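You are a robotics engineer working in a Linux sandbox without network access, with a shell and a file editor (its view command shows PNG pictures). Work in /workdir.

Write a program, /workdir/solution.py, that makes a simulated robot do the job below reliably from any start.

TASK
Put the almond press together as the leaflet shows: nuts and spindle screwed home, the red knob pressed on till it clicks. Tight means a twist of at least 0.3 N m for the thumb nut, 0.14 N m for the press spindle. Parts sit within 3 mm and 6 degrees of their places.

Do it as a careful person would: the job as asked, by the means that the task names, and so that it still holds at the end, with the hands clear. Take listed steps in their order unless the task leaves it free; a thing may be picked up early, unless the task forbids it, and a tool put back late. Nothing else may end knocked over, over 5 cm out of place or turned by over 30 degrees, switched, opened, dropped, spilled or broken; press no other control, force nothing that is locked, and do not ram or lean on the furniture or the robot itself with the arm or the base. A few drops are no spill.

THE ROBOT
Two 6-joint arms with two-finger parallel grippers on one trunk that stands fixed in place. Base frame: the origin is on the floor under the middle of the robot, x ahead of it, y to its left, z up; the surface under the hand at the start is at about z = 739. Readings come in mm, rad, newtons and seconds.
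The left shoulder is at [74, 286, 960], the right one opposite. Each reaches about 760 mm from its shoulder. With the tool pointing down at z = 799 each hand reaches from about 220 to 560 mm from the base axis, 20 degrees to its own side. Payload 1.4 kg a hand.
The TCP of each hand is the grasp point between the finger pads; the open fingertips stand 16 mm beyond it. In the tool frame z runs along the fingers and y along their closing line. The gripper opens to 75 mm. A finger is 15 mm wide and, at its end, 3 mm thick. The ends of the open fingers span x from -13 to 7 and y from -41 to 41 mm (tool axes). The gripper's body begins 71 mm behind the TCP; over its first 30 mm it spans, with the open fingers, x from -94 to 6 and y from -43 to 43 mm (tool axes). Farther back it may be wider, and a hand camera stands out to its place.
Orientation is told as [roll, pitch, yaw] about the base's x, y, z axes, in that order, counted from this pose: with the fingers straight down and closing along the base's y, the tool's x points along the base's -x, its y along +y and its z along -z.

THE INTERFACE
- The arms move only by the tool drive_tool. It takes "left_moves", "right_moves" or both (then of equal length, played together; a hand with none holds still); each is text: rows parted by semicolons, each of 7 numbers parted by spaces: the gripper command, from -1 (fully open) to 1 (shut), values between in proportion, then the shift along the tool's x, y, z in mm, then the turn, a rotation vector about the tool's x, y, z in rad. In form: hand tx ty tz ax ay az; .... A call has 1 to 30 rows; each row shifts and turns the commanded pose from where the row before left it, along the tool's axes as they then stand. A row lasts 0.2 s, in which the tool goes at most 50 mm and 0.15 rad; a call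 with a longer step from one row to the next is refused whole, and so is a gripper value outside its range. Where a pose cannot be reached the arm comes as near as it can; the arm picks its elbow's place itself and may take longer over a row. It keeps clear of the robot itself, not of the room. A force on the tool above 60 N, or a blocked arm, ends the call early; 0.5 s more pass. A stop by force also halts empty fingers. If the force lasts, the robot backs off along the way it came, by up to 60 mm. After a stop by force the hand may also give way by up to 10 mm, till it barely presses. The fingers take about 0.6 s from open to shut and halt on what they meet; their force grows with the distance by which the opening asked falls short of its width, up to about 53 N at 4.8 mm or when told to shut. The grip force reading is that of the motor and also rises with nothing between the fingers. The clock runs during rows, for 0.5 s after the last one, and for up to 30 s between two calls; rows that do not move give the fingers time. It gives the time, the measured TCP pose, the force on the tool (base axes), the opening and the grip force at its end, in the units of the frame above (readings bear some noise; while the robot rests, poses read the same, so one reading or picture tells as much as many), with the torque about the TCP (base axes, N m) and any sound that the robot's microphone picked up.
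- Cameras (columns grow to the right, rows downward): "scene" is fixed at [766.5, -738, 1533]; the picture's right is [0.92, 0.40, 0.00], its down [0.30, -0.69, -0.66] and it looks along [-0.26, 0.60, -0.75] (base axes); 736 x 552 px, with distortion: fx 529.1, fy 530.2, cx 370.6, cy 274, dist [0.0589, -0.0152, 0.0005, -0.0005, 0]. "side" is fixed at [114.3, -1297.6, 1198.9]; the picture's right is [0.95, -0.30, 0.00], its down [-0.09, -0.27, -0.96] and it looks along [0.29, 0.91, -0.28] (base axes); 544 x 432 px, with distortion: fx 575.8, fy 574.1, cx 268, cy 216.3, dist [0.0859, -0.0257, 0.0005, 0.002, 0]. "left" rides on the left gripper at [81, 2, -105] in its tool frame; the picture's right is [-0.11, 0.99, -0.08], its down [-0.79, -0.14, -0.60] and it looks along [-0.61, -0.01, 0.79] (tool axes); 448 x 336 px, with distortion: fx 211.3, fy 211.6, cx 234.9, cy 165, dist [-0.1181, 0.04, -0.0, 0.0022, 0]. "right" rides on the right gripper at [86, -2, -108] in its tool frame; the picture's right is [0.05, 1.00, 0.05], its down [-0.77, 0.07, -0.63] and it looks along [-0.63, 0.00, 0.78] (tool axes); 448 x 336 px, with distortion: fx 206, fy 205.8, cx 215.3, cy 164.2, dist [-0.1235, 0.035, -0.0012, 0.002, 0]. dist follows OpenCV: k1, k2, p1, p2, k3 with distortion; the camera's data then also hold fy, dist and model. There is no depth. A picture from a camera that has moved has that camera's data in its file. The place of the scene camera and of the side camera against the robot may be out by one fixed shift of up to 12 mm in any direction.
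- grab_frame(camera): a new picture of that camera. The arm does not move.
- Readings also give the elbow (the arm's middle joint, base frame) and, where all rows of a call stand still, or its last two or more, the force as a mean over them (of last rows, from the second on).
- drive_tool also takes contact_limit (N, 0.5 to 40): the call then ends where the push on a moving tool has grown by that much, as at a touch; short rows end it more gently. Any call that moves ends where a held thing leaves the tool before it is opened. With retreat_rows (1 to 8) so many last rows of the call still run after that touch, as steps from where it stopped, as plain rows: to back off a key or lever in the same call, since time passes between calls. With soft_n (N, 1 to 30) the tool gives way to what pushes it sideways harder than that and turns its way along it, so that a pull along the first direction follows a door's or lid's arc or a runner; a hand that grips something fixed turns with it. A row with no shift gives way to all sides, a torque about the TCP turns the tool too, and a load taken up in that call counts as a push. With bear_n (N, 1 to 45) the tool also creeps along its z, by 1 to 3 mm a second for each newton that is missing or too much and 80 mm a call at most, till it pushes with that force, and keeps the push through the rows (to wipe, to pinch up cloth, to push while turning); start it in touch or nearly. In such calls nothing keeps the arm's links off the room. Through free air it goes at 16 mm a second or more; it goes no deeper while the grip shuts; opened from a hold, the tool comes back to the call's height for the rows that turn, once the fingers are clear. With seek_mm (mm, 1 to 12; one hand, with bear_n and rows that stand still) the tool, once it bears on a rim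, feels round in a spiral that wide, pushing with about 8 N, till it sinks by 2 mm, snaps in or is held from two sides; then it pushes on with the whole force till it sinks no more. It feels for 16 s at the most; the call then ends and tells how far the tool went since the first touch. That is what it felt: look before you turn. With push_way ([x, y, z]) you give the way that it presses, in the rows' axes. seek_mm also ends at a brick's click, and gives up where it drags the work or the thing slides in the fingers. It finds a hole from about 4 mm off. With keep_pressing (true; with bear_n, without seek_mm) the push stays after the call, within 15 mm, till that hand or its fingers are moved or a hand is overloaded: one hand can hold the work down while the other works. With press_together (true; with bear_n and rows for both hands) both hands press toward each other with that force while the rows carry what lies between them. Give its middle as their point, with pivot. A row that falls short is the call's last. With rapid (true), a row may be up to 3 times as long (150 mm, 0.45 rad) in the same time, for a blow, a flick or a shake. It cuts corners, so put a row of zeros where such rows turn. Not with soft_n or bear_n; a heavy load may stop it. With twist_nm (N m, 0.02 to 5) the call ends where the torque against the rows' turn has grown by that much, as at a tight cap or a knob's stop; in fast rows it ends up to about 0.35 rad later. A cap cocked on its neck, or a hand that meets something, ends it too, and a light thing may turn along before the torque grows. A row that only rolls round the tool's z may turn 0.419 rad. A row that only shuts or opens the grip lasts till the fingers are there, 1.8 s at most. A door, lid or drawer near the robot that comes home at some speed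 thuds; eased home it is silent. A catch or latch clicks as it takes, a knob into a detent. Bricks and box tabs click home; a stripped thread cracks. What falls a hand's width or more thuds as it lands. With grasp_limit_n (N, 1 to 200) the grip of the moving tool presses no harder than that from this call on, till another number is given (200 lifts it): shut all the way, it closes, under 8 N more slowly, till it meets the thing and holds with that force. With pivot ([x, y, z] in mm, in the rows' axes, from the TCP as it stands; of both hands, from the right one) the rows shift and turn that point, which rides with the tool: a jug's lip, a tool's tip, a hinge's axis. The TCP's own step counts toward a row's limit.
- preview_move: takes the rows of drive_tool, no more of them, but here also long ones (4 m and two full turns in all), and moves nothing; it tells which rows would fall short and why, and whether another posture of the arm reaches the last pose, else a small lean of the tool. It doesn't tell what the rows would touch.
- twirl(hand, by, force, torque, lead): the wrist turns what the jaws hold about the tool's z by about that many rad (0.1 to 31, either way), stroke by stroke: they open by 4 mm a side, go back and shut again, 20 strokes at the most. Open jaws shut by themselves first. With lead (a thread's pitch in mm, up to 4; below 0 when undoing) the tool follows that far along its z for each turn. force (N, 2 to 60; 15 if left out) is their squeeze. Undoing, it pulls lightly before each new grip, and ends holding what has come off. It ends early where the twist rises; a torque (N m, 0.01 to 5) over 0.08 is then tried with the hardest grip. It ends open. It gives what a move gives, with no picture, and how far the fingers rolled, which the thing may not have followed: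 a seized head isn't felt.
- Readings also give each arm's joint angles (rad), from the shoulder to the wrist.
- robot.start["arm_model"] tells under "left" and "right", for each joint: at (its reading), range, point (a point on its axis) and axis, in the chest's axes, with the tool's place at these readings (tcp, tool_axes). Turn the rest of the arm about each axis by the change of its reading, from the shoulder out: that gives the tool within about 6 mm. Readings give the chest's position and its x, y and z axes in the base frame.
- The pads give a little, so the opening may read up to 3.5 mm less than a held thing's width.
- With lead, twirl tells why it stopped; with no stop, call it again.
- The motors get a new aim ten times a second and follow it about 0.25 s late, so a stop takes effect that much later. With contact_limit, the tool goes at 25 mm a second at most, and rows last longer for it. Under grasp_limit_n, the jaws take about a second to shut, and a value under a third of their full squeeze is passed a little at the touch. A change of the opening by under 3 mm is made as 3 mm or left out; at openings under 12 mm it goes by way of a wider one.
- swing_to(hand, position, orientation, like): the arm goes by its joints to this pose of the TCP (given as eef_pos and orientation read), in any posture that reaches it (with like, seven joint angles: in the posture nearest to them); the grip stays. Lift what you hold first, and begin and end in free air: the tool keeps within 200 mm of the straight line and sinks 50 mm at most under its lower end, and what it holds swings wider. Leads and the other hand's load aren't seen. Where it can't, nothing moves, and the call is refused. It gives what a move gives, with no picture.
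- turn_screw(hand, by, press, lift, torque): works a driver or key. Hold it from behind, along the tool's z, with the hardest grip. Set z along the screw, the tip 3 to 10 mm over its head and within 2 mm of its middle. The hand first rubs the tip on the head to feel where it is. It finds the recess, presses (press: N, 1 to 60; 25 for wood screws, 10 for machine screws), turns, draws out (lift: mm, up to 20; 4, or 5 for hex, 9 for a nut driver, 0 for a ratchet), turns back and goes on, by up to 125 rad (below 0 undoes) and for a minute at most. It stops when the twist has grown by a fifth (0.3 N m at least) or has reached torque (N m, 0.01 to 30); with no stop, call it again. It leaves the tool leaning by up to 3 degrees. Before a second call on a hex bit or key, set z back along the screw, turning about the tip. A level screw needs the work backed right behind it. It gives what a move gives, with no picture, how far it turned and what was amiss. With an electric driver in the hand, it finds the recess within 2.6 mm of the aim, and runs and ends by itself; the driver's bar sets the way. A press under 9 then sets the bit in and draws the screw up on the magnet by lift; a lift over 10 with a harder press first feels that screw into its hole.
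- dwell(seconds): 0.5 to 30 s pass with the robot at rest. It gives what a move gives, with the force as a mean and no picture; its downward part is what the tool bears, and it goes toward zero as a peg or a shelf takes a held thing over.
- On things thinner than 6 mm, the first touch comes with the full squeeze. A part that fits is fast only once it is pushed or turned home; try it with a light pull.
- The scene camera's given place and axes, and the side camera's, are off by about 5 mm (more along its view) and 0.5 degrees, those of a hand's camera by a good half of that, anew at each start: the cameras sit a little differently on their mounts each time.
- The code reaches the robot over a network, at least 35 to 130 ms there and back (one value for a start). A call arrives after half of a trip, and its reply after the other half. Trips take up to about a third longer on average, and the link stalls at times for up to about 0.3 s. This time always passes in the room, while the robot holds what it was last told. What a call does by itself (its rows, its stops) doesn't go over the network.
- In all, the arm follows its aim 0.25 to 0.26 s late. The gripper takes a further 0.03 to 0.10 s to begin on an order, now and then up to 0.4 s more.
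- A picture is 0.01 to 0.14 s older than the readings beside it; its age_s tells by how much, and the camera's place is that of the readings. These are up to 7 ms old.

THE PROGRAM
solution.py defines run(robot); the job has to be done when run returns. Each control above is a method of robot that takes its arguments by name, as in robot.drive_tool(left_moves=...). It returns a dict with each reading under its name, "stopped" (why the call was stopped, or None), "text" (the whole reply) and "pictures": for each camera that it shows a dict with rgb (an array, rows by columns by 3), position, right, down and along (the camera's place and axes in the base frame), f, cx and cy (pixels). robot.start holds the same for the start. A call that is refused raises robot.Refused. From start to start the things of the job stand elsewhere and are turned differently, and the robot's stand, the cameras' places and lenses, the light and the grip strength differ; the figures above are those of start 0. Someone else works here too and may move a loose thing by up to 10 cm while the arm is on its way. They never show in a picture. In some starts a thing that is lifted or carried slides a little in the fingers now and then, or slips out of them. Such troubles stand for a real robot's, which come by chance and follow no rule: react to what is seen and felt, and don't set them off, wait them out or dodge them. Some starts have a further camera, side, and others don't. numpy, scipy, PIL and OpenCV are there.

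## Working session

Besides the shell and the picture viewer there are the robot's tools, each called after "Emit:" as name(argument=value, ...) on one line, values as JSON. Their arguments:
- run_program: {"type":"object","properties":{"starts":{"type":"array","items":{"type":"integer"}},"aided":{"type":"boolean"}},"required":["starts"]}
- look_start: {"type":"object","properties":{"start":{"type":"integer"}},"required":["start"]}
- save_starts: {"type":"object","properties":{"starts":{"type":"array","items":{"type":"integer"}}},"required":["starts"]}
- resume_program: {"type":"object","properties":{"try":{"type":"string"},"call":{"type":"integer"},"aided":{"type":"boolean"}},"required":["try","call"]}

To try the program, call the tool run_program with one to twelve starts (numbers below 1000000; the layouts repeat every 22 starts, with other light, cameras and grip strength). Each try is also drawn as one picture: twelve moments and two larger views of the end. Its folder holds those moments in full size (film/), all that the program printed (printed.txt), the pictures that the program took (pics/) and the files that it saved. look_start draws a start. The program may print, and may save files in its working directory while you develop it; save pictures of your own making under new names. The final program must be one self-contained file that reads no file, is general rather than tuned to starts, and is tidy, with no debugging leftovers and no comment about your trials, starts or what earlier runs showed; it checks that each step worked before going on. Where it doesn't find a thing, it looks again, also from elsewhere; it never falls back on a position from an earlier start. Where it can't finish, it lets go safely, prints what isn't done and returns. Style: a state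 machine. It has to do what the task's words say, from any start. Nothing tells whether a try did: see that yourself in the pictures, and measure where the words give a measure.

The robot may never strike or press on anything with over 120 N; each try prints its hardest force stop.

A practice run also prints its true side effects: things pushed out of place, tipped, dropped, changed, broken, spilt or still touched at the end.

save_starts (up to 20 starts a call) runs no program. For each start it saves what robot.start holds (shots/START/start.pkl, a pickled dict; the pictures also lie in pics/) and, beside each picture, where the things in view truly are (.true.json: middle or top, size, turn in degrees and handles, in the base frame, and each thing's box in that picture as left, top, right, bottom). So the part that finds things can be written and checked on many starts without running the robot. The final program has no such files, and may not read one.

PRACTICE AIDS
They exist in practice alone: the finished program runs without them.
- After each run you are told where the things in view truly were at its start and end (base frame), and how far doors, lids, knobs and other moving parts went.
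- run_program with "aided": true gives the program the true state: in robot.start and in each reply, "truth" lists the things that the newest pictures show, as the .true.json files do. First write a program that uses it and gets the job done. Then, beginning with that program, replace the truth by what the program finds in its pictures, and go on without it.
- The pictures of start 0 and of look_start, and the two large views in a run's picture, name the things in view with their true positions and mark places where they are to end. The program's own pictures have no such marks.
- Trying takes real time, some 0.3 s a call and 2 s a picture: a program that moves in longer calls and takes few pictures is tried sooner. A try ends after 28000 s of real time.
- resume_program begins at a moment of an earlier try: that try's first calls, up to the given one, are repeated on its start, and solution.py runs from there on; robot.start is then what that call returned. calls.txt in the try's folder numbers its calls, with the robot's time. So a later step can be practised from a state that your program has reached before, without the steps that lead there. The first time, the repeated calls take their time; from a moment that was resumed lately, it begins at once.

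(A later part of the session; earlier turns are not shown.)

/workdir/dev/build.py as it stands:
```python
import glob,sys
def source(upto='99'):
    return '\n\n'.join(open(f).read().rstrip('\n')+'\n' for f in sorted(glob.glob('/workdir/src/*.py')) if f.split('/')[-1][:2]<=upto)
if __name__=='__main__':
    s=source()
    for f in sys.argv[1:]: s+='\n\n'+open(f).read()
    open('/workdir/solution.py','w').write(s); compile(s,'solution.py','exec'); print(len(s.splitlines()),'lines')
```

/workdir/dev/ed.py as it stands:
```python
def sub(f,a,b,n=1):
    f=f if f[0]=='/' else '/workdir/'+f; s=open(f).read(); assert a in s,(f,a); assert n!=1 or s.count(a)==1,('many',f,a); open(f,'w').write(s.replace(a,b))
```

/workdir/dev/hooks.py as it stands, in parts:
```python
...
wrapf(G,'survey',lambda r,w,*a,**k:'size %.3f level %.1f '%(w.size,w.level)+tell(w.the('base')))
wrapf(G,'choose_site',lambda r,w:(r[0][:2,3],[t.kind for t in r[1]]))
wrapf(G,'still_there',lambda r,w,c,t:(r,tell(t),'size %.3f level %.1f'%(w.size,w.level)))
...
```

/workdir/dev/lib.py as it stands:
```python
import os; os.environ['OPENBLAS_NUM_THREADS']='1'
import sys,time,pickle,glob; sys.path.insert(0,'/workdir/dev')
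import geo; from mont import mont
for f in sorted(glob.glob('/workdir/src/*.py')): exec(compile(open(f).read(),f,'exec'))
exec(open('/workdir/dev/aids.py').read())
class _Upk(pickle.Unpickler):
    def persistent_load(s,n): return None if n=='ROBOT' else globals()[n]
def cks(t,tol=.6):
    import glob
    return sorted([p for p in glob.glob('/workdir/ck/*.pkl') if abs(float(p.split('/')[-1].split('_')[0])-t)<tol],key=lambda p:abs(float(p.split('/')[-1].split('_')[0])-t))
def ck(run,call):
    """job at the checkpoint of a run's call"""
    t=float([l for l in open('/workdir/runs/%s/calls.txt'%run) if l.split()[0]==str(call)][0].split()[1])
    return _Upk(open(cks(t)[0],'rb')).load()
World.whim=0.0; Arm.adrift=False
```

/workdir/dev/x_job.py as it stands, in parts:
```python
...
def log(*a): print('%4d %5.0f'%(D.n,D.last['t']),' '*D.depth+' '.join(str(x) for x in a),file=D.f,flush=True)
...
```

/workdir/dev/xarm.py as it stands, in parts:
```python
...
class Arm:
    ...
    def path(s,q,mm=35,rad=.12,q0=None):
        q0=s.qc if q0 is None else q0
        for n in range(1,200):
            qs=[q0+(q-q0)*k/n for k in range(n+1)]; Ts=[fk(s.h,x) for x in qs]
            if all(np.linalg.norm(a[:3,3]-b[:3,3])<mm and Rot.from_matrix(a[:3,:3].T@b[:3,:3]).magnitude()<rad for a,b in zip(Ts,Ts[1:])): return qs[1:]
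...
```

```bash
cd /workdir && cat src/55_routes.py src/65_looking.py src/70_gripping.py
```

```text
# ---------------------------------------------------------------- getting about

class Space:
    """What one arm has to keep clear of, now or (`alone`) once the other has made way."""

    def __init__(self, arm, but=(), extra=(), alone=False):
        world, other = arm.world, arm.world.other(arm)
        self.arm, self.level = arm, world.level
        things = [thing.body() for thing in world.known() if thing not in but and thing is not arm.held]
        self.berths = {**dict.fromkeys([*things, *world.walls, *extra], 0), STAND: 12,
                       **dict.fromkeys(other.bodies(parked(other) if alone else None), 25)}

    def gaps(self, middles, radii, table=True):
        """For each set of balls, its least distance to anything, up to 40 mm."""
        gaps = np.minimum(middles[..., 2] - table * self.level, radii + 40)
        for body, berth in self.berths.items():
            near = norm(middles - body.middle) < body.extent + berth + gaps
            if near.any():
                gaps[near] = np.minimum(gaps[near], body.distance(middles[near]) - berth)
        return (gaps - radii).min(-1)

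    def clearance(self, path, opening=None):
        """The same for the arm, with what it holds, at each of some joint angles."""
        arm = self.arm
        gaps = self.gaps(*arm.balls(path, arm.opening if opening is None else opening))
        if arm.held:
            cargo = arm.held.body(arm.held.value).skin()
            gaps = np.minimum(gaps, self.gaps(apply(arm.tool_at(path), cargo), np.zeros(len(cargo))))
        return gaps


def roomy(arm, q):
    """Whether joint angles leave some room to their limits."""
    motor = q - arm.value[OFFSET]
    return ((motor > JOINT_LOW + [0.06, 0.06, 0.14, 0.06, 0.06, 0.08]) & (motor < JOINT_HIGH - 0.06)).all(-1)


def tucked(bearing_out, roll=0.0):
    """Joint angles with the hand drawn in, high above everything on the table."""
    return np.array([bearing_out, -0.3, 1.78, 1.3, 0.0, roll])


def raised(q, by):
    return np.clip(q + by * np.array([0, -1, 0.35, 0.65, 0, 0]), JOINT_LOW + 0.05, JOINT_HIGH - 0.05)


def paced(side, corners):
    """A path through joint angles, one point for each row, and how far (mm) the hand has come at each."""
    fine = np.vstack([np.linspace(a, b, 12) for a, b in zip(corners, corners[1:])])
    T, points, _ = forward(side, fine)
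    turning = norm(np.diff(T[:, :3, :3], axis=0).reshape(-1, 9)) / math.sqrt(2)
    steps = np.max([norm(np.diff(T[:, :3, 3], axis=0)), norm(np.diff(points[:, 3], axis=0)), 250 * turning,
                    250 * abs(np.diff(fine, axis=0)).max(1)], axis=0)
    lengths = np.concatenate([[0], np.cumsum(steps)])
    come = lengths[-1] * eased(3 + int(lengths[-1] / 21))
    return np.column_stack([np.interp(come, lengths, joint) for joint in fine.T]), come


def route(arm, goal, margin=25.0):
    """The shortest path found to some joint angles that keeps clear, or None."""
    space, start, rng = Space(arm), arm.q, arm.world.rng

    def ways_out(q):
        lifts = [[raised(q, by)] for by in (0.12, 0.25, 0.45, 0.7)]
        return [[], *lifts, *(lift + [tucked(q[0], q[5])] for lift in [[], lifts[1]])]

    ways = [[start, *out, *back[::-1], goal] for out in ways_out(start) for back in ways_out(goal)]
    ways.sort(key=lambda way: norm(np.diff(way, axis=0) * [2, 2, 1.5, 1, 1, 0.3]).sum())
    for _ in range(80):
        corners = [raised(q + rng.normal(0, 0.2, 6), rng.uniform(0, 0.7)) for q in (start, goal)]
        ways.append([start, *corners, goal])
    first, last = space.clearance(np.array([start, goal]))
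    best, least_lack = None, 12.0
    for way in ways:
        path, come = paced(arm.side, way)
        gaps = space.clearance(path)
        lack = (np.minimum(margin, np.minimum(first + 0.2 * come, last + 0.2 * (come[-1] - come))) - gaps).max()
        if lack < least_lack and gaps.min() > min(first - 1, last - 1, 6):
            best, least_lack = path, lack
            if lack < 2:
                break
    return best


def travel(arm, goal):
    if abs(goal - arm.q).max() > 0.015:
        path = route(arm, goal)
        if path is None:
            raise Trouble(f"no clear way for the {arm.side} arm")
        arm.follow(path)


def parked(arm, outward=0.6):
    """Joint angles with the hand drawn in, and the arm turned `outward` as far as the walls let it."""
    goals = np.array([tucked(angle * np.sign(SHOULDER[arm.side][1])) for angle in np.linspace(-0.2, outward, 5)])
    middles, radii = arm.balls(goals, WIDE_OPEN)
    free = [all((wall.distance(balls) > radii + 70).all() for wall in arm.world.walls) for balls in middles]
    return goals[max(sum(free) - 1, 0)]


def tuck(arm, outward=0.6):
    goal = parked(arm, outward)
    if abs(goal - arm.q).max() > 0.08:
        travel(arm, goal)


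def make_way(arm):
    """Gets the other arm out of this one's way, if need be after this one has got out of the other's."""
    try:
        tuck(arm.world.other(arm))
    except Trouble:
        tuck(arm)
        tuck(arm.world.other(arm))
# ---------------------------------------------------------------- looking

# Where the left hand stands to see its side of the table: TCP, bearing and tilt. The right hand mirrors it.
TOUR = [((290, 280, 1015), 0.0, 0.05), ((300, 245, 1020), 1.2, 0.1), ((400, 270, 1050), 0.45, 0.4),
        ((390, 190, 1050), -0.35, 0.45), ((270, 150, 1015), -1.1, 0.05)]


def tour(arm, stray=0.0):
    """Views from the hand all over its side of the table, from places that stray by so many rad."""
    world, mirror, views = arm.world, np.sign(SHOULDER[arm.side][1]), []
    for place, toward, tilt in TOUR:
        q = inverse(arm.side, pose(hand_axes(mirror * toward, tilt), np.multiply(place, [1, mirror, 1])))
        q = np.minimum(q + stray * world.rng.uniform(-1, 1, 6) * [0.5, 0, 0, 0.5, 0, 1], JOINT_HIGH + arm.value[OFFSET] - 0.02)
        if Space(arm).clearance(q[None])[0] > 15:
            travel(arm, q)
            views.append(View(world, arm.side))
    if arm.side == "right":
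        travel(arm, tucked(1.15))
        views.append(View(world, "scene"))
    tuck(arm, 0)
    return views


def survey(world, stray=0.0):
    for arm in world.arms.values():
        tuck(arm, 0)
    views = [View(world, camera) for camera in world.fixed]
    for arm in world.arms.values():
        views += tour(arm, stray)
    make_out(world, views)


def vantage(arm, point, things=(), nearest=190.0, unlike=None):
    """Joint angles from which the hand's camera sees a point and some things well, or None.

    `unlike` is the place of another camera whose view this one is to cross.
    """
    world, count = arm.world, 1500
    draw = functools.partial(world.rng.uniform, size=count)
    toward = bearing(point - SHOULDER[arm.side]) + draw(-1.3, 1.3)
    slant, distance = draw(0.35, 1.3), draw(nearest, nearest + 330)
    sights = hand_axes(toward, slant)[:, :, 2]
    R = hand_axes(toward + draw(-0.45, 0.45), slant - draw(0.2, 0.5))
    q = arm.solve(pose(R, point - distance[:, None] * sights - R @ arm.camera.value[:3, 3]))
    merit = 200 / distance * np.exp(-0.15 * q[:, 4] ** 2 - 0.08 * q[:, 5] ** 2)
    if unlike is not None:
        merit *= 0.3 + abs(np.sin(toward - bearing(point - unlike)))
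    order = np.argsort(-np.nan_to_num(merit))
    order = order[roomy(arm, q[order])][:400]
    order = order[Space(arm).clearance(q[order], WIDE_OPEN) > 35][:40:4] if len(order) else order
    if not len(order):
        return None
    screens = [STAND, *(thing.body() for thing in world.known()), *world.other(arm).bodies()]

    def shown(i):
        camera = arm.tool_at(q[i]) @ arm.camera.value
        return np.prod([0.1 + Sighting(thing, arm.lens, camera, screens).outline.shown for thing in things])

    return q[max(order, key=lambda i: merit[i] * shown(i))]


def look_at(arm, point, things=(), **wishes):
    """Brings the hand's camera to bear on a point. False if it cannot."""
    q = vantage(arm, point, things, **wishes)
    path = None if q is None else route(arm, q)
    if path is not None:
        arm.asked = WIDE_OPEN
        arm.follow(path, settle=3)
    return path is not None


def measure(world, cameras, things):
    """Fits things in a new picture of each camera. Gives each thing's best quality."""
    best = dict.fromkeys(things, 0.0)
    for camera in cameras:
        for thing, quality in world.fit(world.picture(camera), things).items():
            best[thing] = max(best[thing], quality)
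    return best


def still_there(world, camera, thing):
    """Measures a thing on the table anew, among its neighbours. False if it is not about where it was."""
    picture, turns = world.picture(camera), len(PATCHES[thing.kind][2]) > 1
    world.anchor(picture, but=[thing])
    quality = world.track(picture, thing, [flat(across, 0.015 * across * turns, 0.3) for across in (1.5, 7)])
    return quality is None or quality >= 0.45


def search(world, thing):
    """Looks for a thing that is not where it was: first about that place, then all over the table."""
    last, thing.found = np.array([*thing.at[:2], world.level]), False
    thing.put(world.table, thing.T, np.zeros(6))
    for arm in world.arms.values():
        make_way(arm)
    views = [View(world, "scene")]
    arm = min(world.arms.values(), key=lambda arm: arm.reach(last))
    for _ in range(2):
        if look_at(arm, last, nearest=400, unlike=views[-1].camera[:3, 3]):
            views.append(View(world, arm.side))
    weed(world, views)
    for lost in missing(world):
        find(world, lost, views, 0.3)
    weed(world, views)
    if missing(world):
        survey(world, stray=0.3)


def glance(world):
    """Looks for any loose thing that the fixed camera no longer shows where it was."""
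    qualities = world.anchor(world.picture("scene"))
    doubtful = [thing for thing, quality in qualities.items() if quality < 0.28 and thing.parent is world.table]
    if doubtful:
        search(world, doubtful[0])
# ---------------------------------------------------------------- choosing grips

# How each part is held: the height of the fingertips on it, its width there, the room to leave beside each
# finger, the squeeze (N), its weight (N), and into how many like positions it can be turned.
Hold = collections.namedtuple("Hold", "tip width room squeeze weight turns")
HOLDS = {
    "cup": Hold(25, 51, 9, 25, 0.3, 36), "strainer": Hold(14, 54.6, 9, 30, 0.2, 36), "pan": Hold(7, 3, 9, 200, 0.8, 1),
    "sieve": Hold(6.5, 9, 9, 200, 0.4, 36), "basket": Hold(38, 3, 9, 200, 0.6, 36), "ram": Hold(48, 22.8, 8, 200, 0.4, 36),
    "cap": Hold(2.5, 31.2, 8, 200, 0.1, 36), "tube": Hold(56, 19, 9, 200, 0.4, 36), "yoke": Hold(2.5, 30.6, 8, 200, 1.0, 2),
    "nut": Hold(4, 28, 8, 200, 0.2, 36), "spindle": Hold(57, 26.2, 8, 200, 0.5, 36), "knob": Hold(3, 54.6, 9, 200, 0.2, 36)}
# What lies too far off for that is fetched by the flats of its head, or aslant by the near side of its rim.
FAR_HOLDS = {"spindle": Hold(6.5, 14, 14, 200, 0.5, 1), "strainer": Hold(14.5, 6, 10.5, 200, 0.2, 36),
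             "cup": Hold(25, 6, 10.5, 200, 0.3, 36), "basket": Hold(46, 6, 10.5, 200, 0.6, 36), "pan": Hold(12, 6, 10.5, 200, 0.8, 1)}
RIM_RADII = {"strainer": 25.6, "cup": 23.3, "basket": 36.3, "pan": 47.0}
BITE = np.array([0.5, 0.0, 9.0])  # the middle of the pads' ends, in tool axes
TILTS = np.radians([-25, -12, 0, 10, 20, 28, 35, 41, 46, 50, 55, 62, 70])

Plan = collections.namedtuple("Plan", "cost arm grip")


def gape(hold):
    return min(hold.width + 2 * hold.room, WIDE_OPEN)


def hold_for(thing, grip):
    """In the usual hold the jaws close square to the thing's axis."""
    return (HOLDS if abs(grip[2, 1]) < 0.1 else FAR_HOLDS)[thing.kind]


def slanted(grip, angle):
    """A grip that is rocked about the pads' ends, which raises one jaw above the other."""
    return grip @ pose(rx(angle), BITE) @ pose(p=-BITE)


def headroom(thing):
    """How far above its grip the hand comes in and lifts off."""
    return 60.0 if thing.kind == "tube" else 35.0 + (thing.seat.depth if thing.seat else 0)


def spins(count):
    return pose(rz(np.arange(count) * 2 * PI / count))


def grip_pose(tip, toward, tilt):
    """The tool's pose with the pads over the point `tip`, and their lowest corner level with it."""
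    R = hand_axes(toward, tilt)
    return pose(R, tip + UP * (5.7 * math.cos(tilt) + 8 * abs(math.sin(tilt))) - R @ BITE)


def grips(thing):
    """Tool poses in a thing's frame that hold it, and the turns of the thing that leave them as good."""
    size, hold = thing.scale.value[0], HOLDS[thing.kind]
    if thing.kind == "spindle" and lean(thing.T) > 1:
        level = thing.T[:3, :3].T @ rz(bearing(thing.T[:3, 2]))
        axes = [level @ hand_axes(toward, tilt) for toward in (0, PI) for tilt in np.radians(np.arange(-32, 47, 6))]
        round_head = [pose(R, -R @ (BITE - 2 * UP)) for R in axes]
        on_its_flats = [pose(level) @ grip_pose(size * FAR_HOLDS["spindle"].tip * UP - 1.5 * heading(toward), toward, tilt)
                        for toward in (-1.75, -PI / 2, -1.4, 1.4, PI / 2, 1.75) for tilt in np.radians([35, 42, 48, 52, 55])]
        return shift(z=size * 62.5) @ np.array(round_head + on_its_flats), spins(1)
    radius, angles = RIM_RADII.get(thing.kind, 0), [PI / 2]
    if thing.kind == "pan":  # between its ribs, and away from its spout
        angles = [a + b for a in (0, PI / 2, PI) for b in (-0.35, -0.17, 0, 0.17, 0.35)]
    on_wall = [(radius * heading(angle), angle + s * PI / 2, s) for angle in angles for s in (-1, 1)]
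    places = on_wall if thing.kind in ("pan", "basket", "yoke") else [(np.zeros(3), 0, 0)]
    poses = [grip_pose(size * (spot + hold.tip * UP), toward, tilt) for spot, toward, _ in places for tilt in TILTS]
    if radius:
        poses += [slanted(grip_pose(size * (spot + FAR_HOLDS[thing.kind].tip * UP), toward, 0), -s * slant)
                  for spot, toward, s in on_wall for slant in (0.45, 0.6, 0.7, 0.8)]
    return np.array(poses), spins(hold.turns if hold.turns > 2 else 1)


def effort(space, poses, rise, opening):
    """How awkward it is to come straight down on each of some tool poses from `rise` mm above; inf if it can't be."""
    arm, shape = space.arm, poses.shape[:-2]
    poses = poses.reshape(-1, 4, 4)
    q = arm.solve(np.array([shift(z=share * rise) @ poses for share in (0, 0.4, 1)]))
    cost, able = np.full(len(poses), np.inf), np.flatnonzero(roomy(arm, q).all(0))
    if len(able):
        q = q[:, able]
        middles, radii = arm.balls(q.reshape(-1, 6), np.tile(np.broadcast_to(opening, shape).ravel()[able], 3))
        radii = radii + np.minimum(0.06 * norm(middles[0] - poses[able[0], :3, 3]) - 1.5, 4)
        gaps = space.gaps(middles, radii, table=False).reshape(3, -1).min(0)
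        floor = (middles[:len(able), :, 2] - radii)[:, radii > 9].min(-1) - space.level
        slant = np.arccos(-poses[able, 2, 2].clip(-1, 1))
        strain = (0.5 * q[0, :, 4] ** 2 + 0.15 * q[0, :, 5] ** 2 + np.maximum(1 - q[..., 2].min(0), 0) ** 2 * 3
                  + (slant - 0.15) ** 2 + 2 / (1 + np.maximum(gaps, 0) / 2) + arm.world.whim * arm.world.rng.random(len(able)))
        cost[able] = np.where((gaps > -0.5) & (floor > 0), strain, np.inf)
    return cost.reshape(shape)


class Grips:
    """The ways to hold a thing, and the effort of taking it so with either arm where it now lies."""

    def __init__(self, world, thing, without=()):
        self.thing, self.arms, self.without = thing, list(world.arms.values()), [thing, *without]
        poses, self.turns = grips(thing)
        hand = np.vstack([HAND_BALLS, *([*apply(arm.camera.value, [0, 0, -12]), 19] for arm in self.arms)])
        self.poses = np.array([T for T in poses
                               if (thing.body(np.eye(4)).distance(apply(T, hand[:, :3])) > hand[:, 3] + 4).all()])
        holds = [hold_for(thing, T) for T in self.poses]
        self.gapes, self.usual = np.array(list(map(gape, holds))), np.array([hold is HOLDS[thing.kind] for hold in holds])
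        self.taking = self.efforts(thing.T @ self.turns, headroom(thing)) + 4 * ~self.usual

    def efforts(self, places, rise, extra=(), narrower=0.0):
        """By arm, by pose of the thing and by grip."""
        return np.array([effort(Space(arm, but=self.without, extra=extra, alone=True), places[..., None, :, :] @ self.poses,
                                rise, self.gapes - narrower) for arm in self.arms])

    def fitting(self, seat):
        """The effort of taking the thing into a seat, by arm and by grip."""
        places = seat.pose() @ spins(HOLDS[self.thing.kind].turns)
        steep = (places[:, None] @ self.poses)[..., 2, 2] < -0.45
        return np.where(steep & self.usual, self.efforts(places, seat.depth + 14, narrower=6), np.inf).min(1)

    def plan(self, later=0.0):
        """The easiest way to take the thing, counting the efforts that follow. None if there is none."""
        costs = self.taking.min(1) + later
        arm, grip = np.unravel_index(costs.argmin(), costs.shape)
        if costs.min() < np.inf:
            return Plan(costs.min(), self.arms[arm], self.turns[self.taking[arm, :, grip].argmin()] @ self.poses[grip])
        return None


def hindrance(world, thing):
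    """The loose part that most keeps the hands from a thing, or None."""
    loose = [other for other in world.known() if other.kind in HOLDS and not other.seat and other is not thing]
    plan = Grips(world, thing, without=loose).plan()
    if not plan:
        return None
    (middles,), radii = plan.arm.balls(plan.arm.solve(thing.T @ plan.grip)[None], gape(hold_for(thing, plan.grip)))
    gaps = {other: (other.body().distance(middles) - radii).min() for other in loose}
    return min((other for other in loose if gaps[other] < 10), key=gaps.get, default=None)


def handiest(arm, targets, rise):
    """Of some poses for the held thing, the one that the arm takes it to most easily."""
    efforts = effort(Space(arm, alone=True), targets @ inv(arm.held.value), rise, arm.opening + 8)
    if efforts.min() == np.inf:
        raise Trouble(f"the {arm.held.kind} cannot be set down as it is held")
    return efforts.argmin()
```

```bash
cd /workdir && cat src/82_raking.py src/85_fastening.py src/15_shapes.py
```

```text
# ---------------------------------------------------------------- drawing in what lies too far off to grip

# Where a fingertip may be laid on a part: the ends of a line in the part's axes, how high its top is above them,
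# and by how much (rad) it turns when pulled a mm across that line there.
BACKS = {"yoke": ([(-85, 0, 0), (85, 0, 0)], 12.5, [-0.004, 0.004]), "spindle": ([(0, 0, 14), (0, 0, 40)], 4, [0.01, 0.007]),
         **{kind: (np.zeros((2, 3)), top, [0, 0]) for kind, top in
            (("knob", 14.5), ("cap", 12.5), ("nut", 15.5), ("sieve", 19.8))}}
FINGERTIP = np.array([0.5, 0.0, 14.0])
BEARING_DOWN = 4.0  # N

Pull = collections.namedtuple("Pull", "cost arm tool way outcome")


def pulls(arm, thing, count):
    """Random pulls at a thing: the tool's first pose, its way and the thing's last pose."""
    world, outward = arm.world, bearing(thing.at - SHOULDER[arm.side])
    draw = functools.partial(world.rng.uniform, size=count)
    ends, top, rates = BACKS[thing.kind]
    (first, last), shares = apply(thing.T, world.size * np.array(ends)), draw(0, 1)
    spots, bearings = first + shares[:, None] * (last - first) + world.size * top * UP, draw(-PI, PI)
    if thing.kind == "spindle":
        spots += 8 * heading(outward)
        bearings = bearing(last - first) + PI * (bearings > 0) + draw(-0.15, 0.15)
    ways = draw(30, 110)[:, None] * rz(bearings)[:, :, 0]
    turns = rz(np.interp(shares, [0, 1], rates) * np.cross(unit(last - first), ways)[:, 2])
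    R = hand_axes(outward + draw(-0.4, 0.4), draw(0.2, 1.05), np.sign(draw(-1, 1)) * draw(1.3, 1.6))
    return pose(R, spots - R @ FINGERTIP), ways, pose(turns, spots + ways) @ pose(p=-spots) @ thing.T


def remoteness(thing, places):
    """How far out a wrist has to go for a thing at some poses. For a long thing the hand can lean only along it."""
    middles = apply(places, [[0, 0, 62.5 * (thing.kind == "spindle")]])[:, 0]
    outward = np.array([(middles - shoulder) * [1, 1, 0] for shoulder in SHOULDER.values()])
    along = places[:, :3, 0] if thing.kind == "yoke" else unit(outward)
    return (norm(outward) - 150 * abs((unit(outward) * along).sum(-1))).min(0)


def plan_pulls(arm, thing):
    """The pulls that an arm can make with nothing in its way."""
    body, space = Body(SHAPES[thing.kind], thing.T, arm.world.size), Space(arm, but=[thing], alone=True)
    tools, ways, outcomes = pulls(arm, thing, 12000)
    q = arm.solve(np.array([pose(p=way) @ tools for way in (5 * UP, ways / 2, ways, 30 * UP)]))
    far, (far_now,) = (np.maximum(remoteness(thing, places), 440) for places in (outcomes, thing.T[None]))
    able = np.flatnonzero(roomy(arm, q).all(0) & (far <= far_now))[:800]
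    if not len(able):
        return []
    middles, radii = arm.balls(q[:, able].reshape(-1, 6), 0.0)
    clear = np.minimum(space.gaps(middles, radii, table=False), (middles[..., 2] - radii)[:, radii > 9].min(1) - space.level)
    clear = clear.reshape(4, -1).min(0)
    fouls = (body.distance(np.vstack(middles[:len(able)])).reshape(-1, len(radii)) < radii).any(1)
    skin = thing.body(np.eye(4)).skin()
    now, then = apply(thing.T, skin)[None], apply(outcomes[able], skin)
    room = [space.gaps(points, np.zeros(len(skin)), table=False) for points in (now, (now + then) / 2, then)]
    costs = 0.03 * far[able] + 30 / np.clip(clear, 1, 25) + 60 / np.maximum(room[2], 1) + 1 / q[0, able, 2]
    free = ~fouls & (clear > 7) & (np.minimum(room[1], room[2]) > min(room[0][0] - 1, 15))
    return [Pull(cost, arm, tools[i], ways[i], outcomes[i]) for cost, i in zip(costs[free], able[free])]


def best_pull(world, ways):
    """Of the pulls at a thing, the one after which it is most easily gripped."""
    thing = ways.thing
    plans = sorted((plan for arm in world.arms.values() if thing.kind in BACKS for plan in plan_pulls(arm, thing)),
                   key=lambda plan: plan.cost)
    if not plans:
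        raise Trouble(f"the {thing.kind} is out of reach")
    plans = plans[:5] + plans[5::1 + len(plans) // 20]
    efforts = ways.efforts(np.array([plan.outcome for plan in plans])[:, None] @ ways.turns, 35).min((0, 2, 3))
    return plans[(np.minimum(efforts, 5) + [plan.cost for plan in plans]).argmin()]


def draw_in(world, thing, plan):
    """Lays the shut fingertips on a thing and slides it to a handier place."""
    arm, planned = plan.arm, thing.T
    make_way(arm)
    arm.asked = WIDE_OPEN
    travel(arm, arm.solve(shift(z=30) @ plan.tool))
    if still_there(world, arm.side, thing):
        T, outcome = (thing.T @ inv(planned) @ T for T in (plan.tool, plan.outcome))
        wrench = np.array([*BEARING_DOWN * (0.4 * unit(plan.way) - UP), 0, 0, 0])
        arm.shut(HARDEST)
        arm.move(shift(z=8) @ T, speed=25.0, within=3.0)
        arm.follow(arm.line(T, 8.0), wrench=wrench * [0, 0, 1, 0, 0, 0])
        arm.follow(arm.through([pose(p=share * plan.way) @ T for share in eased(28)]), wrench=wrench)
        withdraw(arm, 35)
        thing.put(world.table, outcome, np.zeros(6))
    search(world, thing)
# ---------------------------------------------------------------- screwing and pressing

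# For each threaded part: where the pads bite on it, its pitch, its way from the thread's start to home,
# the twist (N m) that counts as tight, and the twist to stop at.
Thread = collections.namedtuple("Thread", "bite pitch travel tight enough")
THREADED = {"nut": Thread(12.5, 1.25, 8.7, 0.3, 0.5), "spindle": Thread(63.5, 3.0, 9.5, 0.14, 0.3)}
STROKE = 1.7


class Screwing:
    """Turns a part down its thread from above, stroke by stroke."""

    def __init__(self, world, thing):
        self.world, self.thing, self.thread = world, thing, THREADED[thing.kind]
        self.arm = min(world.arms.values(), key=lambda arm: abs(arm.reach(thing.at) - 300))
        self.place, self.toward = thing.at, bearing(thing.at - SHOULDER[self.arm.side])
        self.gape = HOLDS[thing.kind].width + 20
        self.advance = self.thread.pitch * STROKE / PI

    def tool(self, roll, lift=0.0):
        """The tool's pose at a roll of the wrist, as upright as the wrist can bend and still give way."""
        R = hand_axes(self.toward, np.arange(0, 0.3, 0.004), roll)
        poses = pose(R, self.thing.at + UP * (self.thread.bite * self.world.size + lift) - R @ BITE)
        return poses[((self.arm.solve(poses) - self.arm.value[OFFSET])[:, 3] < JOINT_HIGH[3] - 0.04).argmax()]

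    def left(self):
        """How far (mm) the part seems to be from home."""
        return self.thing.at[2] - self.thing.seat.pose(-self.thread.travel)[2, 3]

    def roll(self, end, step=0.125, way=np.zeros(3)):
        start = self.angle()
        shares = np.linspace(0, 1, 2 + int(abs(end - start) / step))[1:]
        poses = [pose(p=share * way) @ self.tool(start + share * (end - start)) for share in shares]
        self.arm.follow(self.arm.through(poses), settle=0, touching=True)

    def angle(self):
        return rotvec(hand_axes(self.toward).T @ self.arm.T[:3, :3])[2]

    def twist(self):
        """The torque against the wrist's turn, with its own friction."""
        return self.world.reply[f"{self.arm.side}_wrist_torque"][2]

    def shut(self, squeeze):
        self.arm.shut(squeeze)
        if abs(self.arm.opening - HOLDS[self.thing.kind].width * self.world.size) > 4:
            raise Trouble(f"the jaws missed the {self.thing.kind}")

    def come(self):
        arm = self.arm
        make_way(arm)
        arm.asked = self.gape
        travel(arm, arm.through([self.tool(-STROKE, 25)])[0])
        watch_press(self.world, [arm.side, "scene"])
        arm.move(self.tool(-STROKE), speed=30.0, within=2.0)

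    def go_back(self, sunk):
        """Lets go of the part, which should have gone down by so much, and winds the wrist back."""
        self.thing.correct(np.array([0, 0, -sunk, 0, 0, 0]))
        self.thing.loosen(flat(0.1, height=0.3 * self.thread.pitch, tip=0.003))
        self.arm.open(self.gape)
        self.roll(-STROKE)
        watch_press(self.world, [self.arm.side], pushed=2.5)

    def stroke(self):
        """One quick turn of the wrist, with a squeeze so light that the pads slip once the part is home.

        A press that has crept away is drawn back meanwhile.
        """
        back = np.clip(self.place - self.thing.at, -6, 6)
        self.shut(14)
        with contextlib.suppress(Slip):
            self.roll(STROKE, way=np.array([*back[:2], -self.advance - 0.5]))
        self.go_back(self.advance)

    def tighten(self):
        """Turns in small steps with the hardest grip. Gives the greatest twist that the part has taken."""
        self.roll(0.1 - STROKE, 0.025)
        friction, most, asked, end = np.clip(self.twist(), 0.07, 0.15), 0.0, self.angle(), STROKE
        self.shut(HARDEST)
        with contextlib.suppress(Slip):
            while asked < end and most < self.thread.enough:
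                asked += 0.035 if self.twist() - friction > 0.06 or asked < 0.25 - STROKE else 0.12
                self.roll(asked, 0.05)
                most = max(most, self.twist() - friction)
                if most > 0.25:  # from here on the whole press might turn along
                    end = min(end, asked + 0.6)
            self.arm.relax()
        self.go_back(self.advance * (asked + STROKE) / (2 * STROKE))
        return most


def press_on(world, thing):
    """Presses a part down with the shut fingertips, harder and harder. True once it has clicked."""
    arm = min(world.arms.values(), key=lambda arm: arm.reach(thing.at))

    def tool(height):
        # At this tilt the push runs through the wrist.
        R = hand_axes(bearing(thing.at - SHOULDER[arm.side]), 0.17)
        return pose(R, thing.point(z=15)[:3, 3] + height * UP - R @ [6, 0, 15])

    make_way(arm)
    arm.asked = 8.0
    travel(arm, arm.through([tool(15)])[0])
    watch_press(world, [arm.side, "scene"])
    arm.move(tool(4), speed=20.0, within=2.0)
    arm.follow(arm.line(tool(-2), 10.0), touching=True)
    for force in range(8, 50, 8):
        if "snap" not in world.heard:
            arm.follow(arm.through([tool(-3)] * 4), wrench=np.array([0, 0, -force, 0, 0, 0]))
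    arm.relax()
    withdraw(arm, 25)
    return "snap" in world.heard
# ---------------------------------------------------------------- the kit, at its nominal size

# In the base's axes x runs from rod to rod and the cup's shelf lies toward -y.
AXIS_Y, ROD_X, RING_Y = 33.6, 75.0, -60.4
SHELF_Z, BLOCK_Z, ROD_Z = 19.5, 70.5, 199.0

SHAPES = {
    "base": [box(WOOD, (-95, 95), (-95, 95), (0, SHELF_Z)), box(WOOD, (-95, 95), (-26.3, 95), (SHELF_Z, BLOCK_Z)),
             Round(BRASS, 30.5, SHELF_Z + 0.5, SHELF_Z + 2.5, 25.5, (0, RING_Y), "high"),
             *[Round(STEEL, 3.8, BLOCK_Z, ROD_Z, at=(s * ROD_X, AXIS_Y)) for s in (-1, 1)],
             *[Round(BRASS, 3.8, BLOCK_Z, 78, at=(s * x, y)) for s in (-1, 1) for x, y in ((13.3, -18.9), (38.2, 72.2))]],
    "cup": [Round(CREAM, 23.3, 0, 33.5, 21, rims="low"), Round(CREAM, 25.5, 33.5, 35.8, 21.5, rims="high"),
            Round(CREAM, 22, 0, 3, rims="")],
    "strainer": [Round(GREEN, 27.3, 14, 24.3, 24), Round(STEEL, 24, 14, 15, rims=""), Round(STEEL, 15, 0, 14, rims="")],
    "pan": [Round(GREEN, 48.5, 0, 22, 45.5), Round(GREEN, 46, 0, 3, rims=""), box(GREEN, (-8, 8), (-87.6, -46), (0.3, 11))],
    "sieve": [Round(STEEL, 38.2, 0, 3.2), Round(STEEL, 4.5, 3.2, 19.8)],
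    "basket": [Round(MESH, 36.5, 0, 55, 35, rims="low"), Round(MESH, 38, 55, 57, 35, rims="high")],
    "ram": [Round(WOOD, 34.1, 0, 9.5), Round(WOOD, 11.4, 9.5, 64)],
    "cap": [Round(BLACK, 15.6, 0, 12.5)],
    "tube": [Round(STEEL, 9.5, 0, 100), hole(4.5, 100)],
    "yoke": [box(GREEN, (-93.9, 93.9), (-15.3, 15.3), (0, 12.5)), Round(BRASS, 12.6, 12.5, 19.5), hole(6, 19.5),
             hole(4.7, 12.5, (-ROD_X, 0)), hole(4.7, 12.5, (ROD_X, 0))],
    "nut": [Round(BRASS, 14, 6, 15.5), Round(BRASS, 8.5, 0, 6, rims="low"), hole(3.5, 15.5)],
    "spindle": [Round(STEEL, 5, 0, 28, rims="low"), Round(STEEL, 6, 28, 55.5, rims=""), Round(STEEL, 13.1, 55.5, 69.5),
                Round(STEEL, 4.5, 69.5, 79.5, rims="high")],
    "knob": [Round(RED, 27.3, 0, 14.5)],
    "holder": [box(WOOD, (-91, 91), (-24.1, 24.1), (0, 27.8)), hole(6, 27.8, (62.7, 0))],
    "leaflet": [Hull(CREAM, [(x, y, z) for x in (-210, 210) for y, z in ((0, 0), (163, 266), (168, 263), (5, 0))],
                     [(0, 4), (0, 1), (4, 5), (1, 5)]),
                box(CREAM, (-190, 190), (8, 190), (0, 2), False)],
}
# The flanks of the lying spindle mirror the table, so from afar only a grey core of it shows.
SPINDLE_CORE = [Round(SHINE, 5.5, -1, 55, rims="low"), Round(SHINE, 12, 55, 70), Round(SHINE, 4.5, 70, 80, rims="high")]


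def finger(s):
    tip = [(8.9, 0, 14.7), (8.9, s * 1.0, 14.7), (-6.5, 0, 14.7), (-6.5, s * 1.0, 14.7)]
    knee = [(8.9, 0, -14.6), (8.9, s * 6.4, -14.6), (-26.2, 0, -14.6), (-26.2, s * 4, -14.6)]
    root = [(8.9, s * 23.5, -56), (-44.7, 0, -42), *itertools.product((8.9, -60), (0, s * 24), (-70,))]
    return [Hull(FINGER, tip + knee, [(0, 2), (1, 5), (2, 6)]), Hull(FINGER, knee + root, [(1, 4), (2, 5)]),
            box(FINGER, (-96, -50), (0, s * 22), (-68, -54), False)]


FINGERS = {s: finger(s) for s in (-1, 1)}
PALM = [box(FINGER, (-94, 7), (-48, 48), (-100, -61), False), Round(FINGER, 30, -200, -100, at=(-44, 0)),
        box(FINGER, (-15, 65), (-8, 8), (-124, -108), False)]
HAND_CAMERA = [box(FINGER, (-13, 13), (-13, 13), (-26, -2), False)]
```

```bash
cd /workdir && for i in $(seq 1 56); do if pgrep -f t_plan.py >/dev/null; then sleep 10; else break; fi; done; cat /tmp/a.txt /tmp/b.txt | cut -c1-260
```

```text
116 1 8s [ 374. -137.] Dr34 knoR
124 1 29s [386. 390.] ~cup ~str ~pan ~kno Dl34 pan> nut> spi>
118 1 14s [426. 168.] ~pan ~spi Dl34
119 1 16s [373. 204.] ~bas Dr34 yok>
114 1 21s [363. 154.] ~sie ~bas Dl34 yok> spi>
91 1 15s [367. 138.] ~pan ~nut Dl34 Dl34 yokR
94 1 5s [ 383. -142.] Dr34
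95 1 14s [ 359. -166.] ~nut Dl34 spi> knoR
96 1 23s [426. 165.] ~pan ~spi Dl34 pan> spi>
104 1 19s [ 381. -143.] ~cup ~ram Dr34 spi>
107 1 27s [352. 405.] ~pan ~sie ~ram Dl34 nut> spiR>
0 1 15s [ 357. -106.] ~cup Dl34 spi>
1 1 6s [ 447. -208.] Dr34
2 1 13s [ 365. -105.] Dr34 spi>
3 1 17s [360. 111.] ~pan ~nut Dl34 Dl34 yokR
4 1 19s [370. 152.] ~sie ~bas Dl34 spi>
5 1 11s [ 349. -124.] ~yok ~nut Dr34
6 1 12s [ 379. -151.] Dr34 spi>
7 1 15s [ 370. -155.] ~nut Dl34 spi> knoR
8 1 13s [418. 156.] ~pan ~spi Dl34
125 1 23s [368. 209.] ~cup ~pan ~nut ~nut Dr34 yokRR
127 1 26s [369. 276.] ~cup ~pan ~nut Dr34 yokR spi> kno>
122 1 18s [369. 254.] ~str ~pan Dl34 spiR>
110 1 16s [ 362. -109.] ~cup Dl34 spi>
112 1 12s [ 357. -111.] Dr34 spi>
115 1 12s [ 343. -125.] ~yok ~nut Dr34
117 1 21s [ 345. -113.] ~cup ~pan ~nut Dl34 spi> knoR
126 1 28s [ 364. -172.] ~cup ~ram ~yok Dr34 str> pan> spi>
9 1 14s [371. 167.] ~bas Dr34 yok>
10 1 19s [376. 176.] ~cup ~pan Dl34 spi>
11 1 13s [ 353. -138.] ~cup Dr34 pan>
12 1 18s [373. 252.] ~str ~pan Dl34 spiR>
13 1 17s [334. 133.] ~cup ~cap ~yok ~nut Dl34
14 1 21s [371. 202.] ~cup Dl34 nut> spi>
15 1 20s [353. 204.] ~cup ~pan ~nut ~nut Dr34 yokRR
16 1 31s [ 364. -139.] ~cup ~ram Dr34 str> pan> spi>
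17 1 20s [365. 275.] ~cup ~pan ~nut Dl34 yokR kno>
18 1 12s [307. -55.] ~str Dl34
19 1 26s [369. 387.] ~pan ~sie ~ram Dl34 nut> spiR>
```

```bash
cd /workdir && python3 dev/build.py dev/x_job.py
```

```text
2739 lines
```

Emit:
run_program(starts=[124,128,132,140], aided=true)

```text
start 124: the program ran to its end; ended at 90 s after 37 calls; force stops 0; side effects: none; picture: runs/036_start124/film.png
truly, at the start (base frame, mm): press base middle [534.0, 154.0, 848.0], turned -102.0 degrees; catch cup middle [344.0, 265.0, 764.0], turned -4.0 degrees; cup strainer middle [406.0, 390.0, 758.0], turned -103.0 degrees; drip pan middle [512.0, 359.0, 757.0], turned -89.0 degrees; sieve plate middle [490.0, -233.0, 756.0], turned 52.0 degrees; pulp basket middle [434.0, 591.0, 775.0], turned 82.0 degrees; press ram middle [629.0, 406.0, 779.0], turned 148.0 degrees; thrust cap middle [402.0, -8.0, 752.0], turned -139.0 degrees; press yoke middle [511.0, -77.0, 756.0], turned 95.0 degrees; spacer tube middle [622.0, -52.0, 802.0], turned -106.0 degrees; spacer tube middle [607.0, -115.0, 802.0], turned 110.0 degrees; press spindle middle [679.0, 37.0, 757.0], turned 71.0 degrees; press knob middle [480.0, 452.0, 753.0], turned 101.0 degrees; thumb nut middle [514.0, -340.0, 754.0], turned 142.0 degrees; thumb nut middle [318.0, -318.0, 754.0], turned -13.0 degrees
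truly, at the end (base frame, mm): press base middle [534.0, 154.0, 848.0], turned -102.0 degrees; catch cup middle [344.0, 265.0, 764.0], turned -4.0 degrees; cup strainer middle [406.0, 390.0, 758.0], turned -103.0 degrees; drip pan middle [512.0, 359.0, 757.0], turned -89.0 degrees; sieve plate middle [490.0, -233.0, 756.0], turned 52.0 degrees; pulp basket middle [434.0, 591.0, 775.0], turned 82.0 degrees; press ram middle [629.0, 406.0, 779.0], turned 148.0 degrees; thrust cap middle [402.0, -8.0, 752.0], turned -139.0 degrees; press yoke middle [511.0, -77.0, 756.0], turned 95.0 degrees; spacer tube middle [622.0, -52.0, 802.0], turned -106.0 degrees; spacer tube middle [607.0, -115.0, 802.0], turned 110.0 degrees; press spindle middle [679.0, 37.0, 757.0], turned 71.0 degrees; press knob middle [480.0, 452.0, 753.0], turned 101.0 degrees; thumb nut middle [514.0, -340.0, 754.0], turned 142.0 degrees; thumb nut middle [318.0, -318.0, 754.0], turned -13.0 degrees
 self.site, in_way = choose_site(world, self.stuck)
                        ~~~~~~~~~~~^^^^^^^^^^^^^^^^^^^
  File "solution.py", line 2706, in g
    if after: log('<',name,after(r,*a,**k))
                           ~~~~~^^^^^^^^^^
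TypeError: <lambda>() takes 2 positional arguments but 3 were given

start 128: the program ran to its end; ended at 94 s after 37 calls; force stops 0; side effects: none; picture: runs/036_start128/film.png
truly, at the start (base frame, mm): press base middle [392.0, -71.0, 831.0], turned -172.0 degrees; catch cup middle [240.0, 127.0, 751.0], turned 77.0 degrees; cup strainer middle [234.0, -32.0, 745.0], turned 32.0 degrees; drip pan middle [572.0, 56.0, 744.0], turned -169.0 degrees; sieve plate middle [314.0, 350.0, 743.0], turned -144.0 degrees; pulp basket middle [345.0, -304.0, 761.0], turned 71.0 degrees; press ram middle [489.0, 182.0, 765.0], turned 21.0 degrees; thrust cap middle [527.0, -553.0, 740.0], turned 36.0 degrees; press yoke middle [414.0, -475.0, 743.0], turned 95.0 degrees; spacer tube middle [637.0, -383.0, 787.0], turned -27.0 degrees; spacer tube middle [631.0, -444.0, 787.0], turned 8.0 degrees; press spindle middle [354.0, -522.0, 744.0], turned -159.0 degrees; press knob middle [507.0, -321.0, 741.0], turned 103.0 degrees; thumb nut middle [477.0, -200.0, 741.0], turned 69.0 degrees; thumb nut middle [432.0, -604.0, 741.0], turned -147.0 degrees; spindle holder middle [631.0, -444.0, 747.0], turned -96.0 degrees
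truly, at the end (base frame, mm): press base middle [392.0, -71.0, 831.0], turned -172.0 degrees; catch cup middle [240.0, 127.0, 751.0], turned 77.0 degrees; cup strainer middle [234.0, -32.0, 745.0], turned 32.0 degrees; drip pan middle [572.0, 56.0, 744.0], turned -169.0 degrees; sieve plate middle [314.0, 350.0, 743.0], turned -144.0 degrees; pulp basket middle [345.0, -304.0, 761.0], turned 71.0 degrees; press ram middle [489.0, 182.0, 765.0], turned 21.0 degrees; thrust cap middle [527.0, -553.0, 740.0], turned 36.0 degrees; press yoke middle [414.0, -475.0, 743.0], turned 95.0 degrees; spacer tube middle [637.0, -383.0, 787.0], turned -27.0 degrees; spacer tube middle [631.0, -444.0, 787.0], turned 8.0 degrees; press spindle middle [354.0, -522.0, 744.0], turned -159.0 degrees; press knob middle [507.0, -321.0, 741.0], turned 103.0 degrees; thumb nut middle [477.0, -200.0, 741.0], turned 69.0 degrees; thumb nut middle [432.0, -604.0, 741.0], turned -147.0 degrees
 self.site, in_way = choose_site(world, self.stuck)
                        ~~~~~~~~~~~^^^^^^^^^^^^^^^^^^^
  File "solution.py", line 2706, in g
    if after: log('<',name,after(r,*a,**k))
                           ~~~~~^^^^^^^^^^
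TypeError: <lambda>() takes 2 positional arguments but 3 were given

start 132: the program ran to its end; ended at 88 s after 37 calls; force stops 0; side effects: none; picture: runs/036_start132/film.png
truly, at the start (base frame, mm): press base middle [476.0, -94.0, 839.0], turned -166.0 degrees; catch cup middle [309.0, -40.0, 757.0], turned 131.0 degrees; cup strainer middle [254.0, 220.0, 752.0], turned -147.0 degrees; drip pan middle [413.0, 134.0, 751.0], turned -70.0 degrees; sieve plate middle [290.0, 366.0, 749.0], turned 52.0 degrees; pulp basket middle [429.0, 373.0, 768.0], turned -8.0 degrees; press ram middle [589.0, 248.0, 772.0], turned -91.0 degrees; thrust cap middle [690.0, -434.0, 746.0], turned -46.0 degrees; press yoke middle [465.0, -355.0, 749.0], turned -73.0 degrees; spacer tube middle [585.0, -302.0, 794.0], turned -168.0 degrees; spacer tube middle [590.0, -365.0, 794.0], turned -8.0 degrees; press spindle middle [643.0, -158.0, 750.0], turned -49.0 degrees; press knob middle [372.0, -398.0, 747.0], turned 142.0 degrees; thumb nut middle [377.0, -314.0, 747.0], turned 87.0 degrees; thumb nut middle [576.0, -518.0, 747.0], turned 36.0 degrees; spindle holder middle [590.0, -365.0, 753.0], turned -85.0 degrees
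truly, at the end (base frame, mm): press base middle [476.0, -94.0, 839.0], turned -166.0 degrees; catch cup middle [309.0, -40.0, 757.0], turned 131.0 degrees; cup strainer middle [254.0, 220.0, 752.0], turned -147.0 degrees; drip pan middle [413.0, 134.0, 751.0], turned -70.0 degrees; sieve plate middle [290.0, 366.0, 749.0], turned 52.0 degrees; pulp basket middle [429.0, 373.0, 768.0], turned -8.0 degrees; press ram middle [589.0, 248.0, 772.0], turned -91.0 degrees; thrust cap middle [690.0, -434.0, 746.0], turned -46.0 degrees; press yoke middle [465.0, -355.0, 749.0], turned -73.0 degrees; spacer tube middle [585.0, -302.0, 794.0], turned -168.0 degrees; spacer tube middle [590.0, -365.0, 794.0], turned -8.0 degrees; press spindle middle [643.0, -158.0, 750.0], turned -49.0 degrees; press knob middle [372.0, -398.0, 747.0], turned 142.0 degrees; thumb nut middle [377.0, -314.0, 747.0], turned 87.0 degrees; thumb nut middle [576.0, -518.0, 747.0], turned 36.0 degrees; spindle holder middle [590.0, -365.0, 753.0], turned -85.0 degrees
 self.site, in_way = choose_site(world, self.stuck)
                        ~~~~~~~~~~~^^^^^^^^^^^^^^^^^^^
  File "solution.py", line 2706, in g
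    if after: log('<',name,after(r,*a,**k))
                           ~~~~~^^^^^^^^^^
TypeError: <lambda>() takes 2 positional arguments but 3 were given

start 140: the program ran to its end; ended at 85 s after 37 calls; force stops 0; side effects: none; picture: runs/036_start140/film.png
truly, at the start (base frame, mm): press base middle [620.0, 189.0, 833.0], turned 90.0 degrees; catch cup middle [477.0, 330.0, 751.0], turned 51.0 degrees; cup strainer middle [176.0, 527.0, 745.0], turned -36.0 degrees; drip pan middle [387.0, 190.0, 744.0], turned -51.0 degrees; sieve plate middle [372.0, -44.0, 742.0], turned -152.0 degrees; pulp basket middle [407.0, 592.0, 761.0], turned 108.0 degrees; press ram middle [428.0, 452.0, 765.0], turned -6.0 degrees; thrust cap middle [376.0, -174.0, 739.0], turned -179.0 degrees; press yoke middle [503.0, -145.0, 742.0], turned 124.0 degrees; spacer tube middle [579.0, 3.0, 788.0], turned 140.0 degrees; spacer tube middle [593.0, -58.0, 788.0], turned 139.0 degrees; press spindle middle [477.0, 28.0, 743.0], turned -110.0 degrees; press knob middle [416.0, -246.0, 740.0], turned -3.0 degrees; thumb nut middle [411.0, 21.0, 741.0], turned -141.0 degrees; thumb nut middle [277.0, 531.0, 741.0], turned -37.0 degrees
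truly, at the end (base frame, mm): press base middle [620.0, 189.0, 833.0], turned 90.0 degrees; catch cup middle [477.0, 330.0, 751.0], turned 51.0 degrees; cup strainer middle [176.0, 527.0, 745.0], turned -36.0 degrees; drip pan middle [387.0, 190.0, 744.0], turned -51.0 degrees; sieve plate middle [372.0, -44.0, 742.0], turned -152.0 degrees; pulp basket middle [407.0, 592.0, 761.0], turned 108.0 degrees; press ram middle [428.0, 452.0, 765.0], turned -6.0 degrees; thrust cap middle [376.0, -174.0, 739.0], turned -179.0 degrees; press yoke middle [503.0, -145.0, 742.0], turned 124.0 degrees; spacer tube middle [579.0, 3.0, 788.0], turned 140.0 degrees; spacer tube middle [593.0, -58.0, 788.0], turned 139.0 degrees; press spindle middle [477.0, 28.0, 743.0], turned -110.0 degrees; press knob middle [416.0, -246.0, 740.0], turned -3.0 degrees; thumb nut middle [411.0, 21.0, 741.0], turned -141.0 degrees; thumb nut middle [277.0, 531.0, 741.0], turned -37.0 degrees
 self.site, in_way = choose_site(world, self.stuck)
                        ~~~~~~~~~~~^^^^^^^^^^^^^^^^^^^
  File "solution.py", line 2706, in g
    if after: log('<',name,after(r,*a,**k))
                           ~~~~~^^^^^^^^^^
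TypeError: <lambda>() takes 2 positional arguments but 3 were given
```

```bash
cd /workdir && sed -i "s/wrapf(G,'choose_site',lambda r,w:/wrapf(G,'choose_site',lambda r,w,*a:/" dev/hooks.py && python3 - <<'E'
import sys; sys.path.insert(0,'dev')
from ed import sub
sub('dev/x_job.py',"        if after: log('<',name,after(r,*a,**k))","        if after:\n            try: log('<',name,after(r,*a,**k))\n            except Exception as e: log('< hook failed',name,repr(e))")
E
python3 dev/build.py dev/x_job.py
```

```text
2741 lines
```

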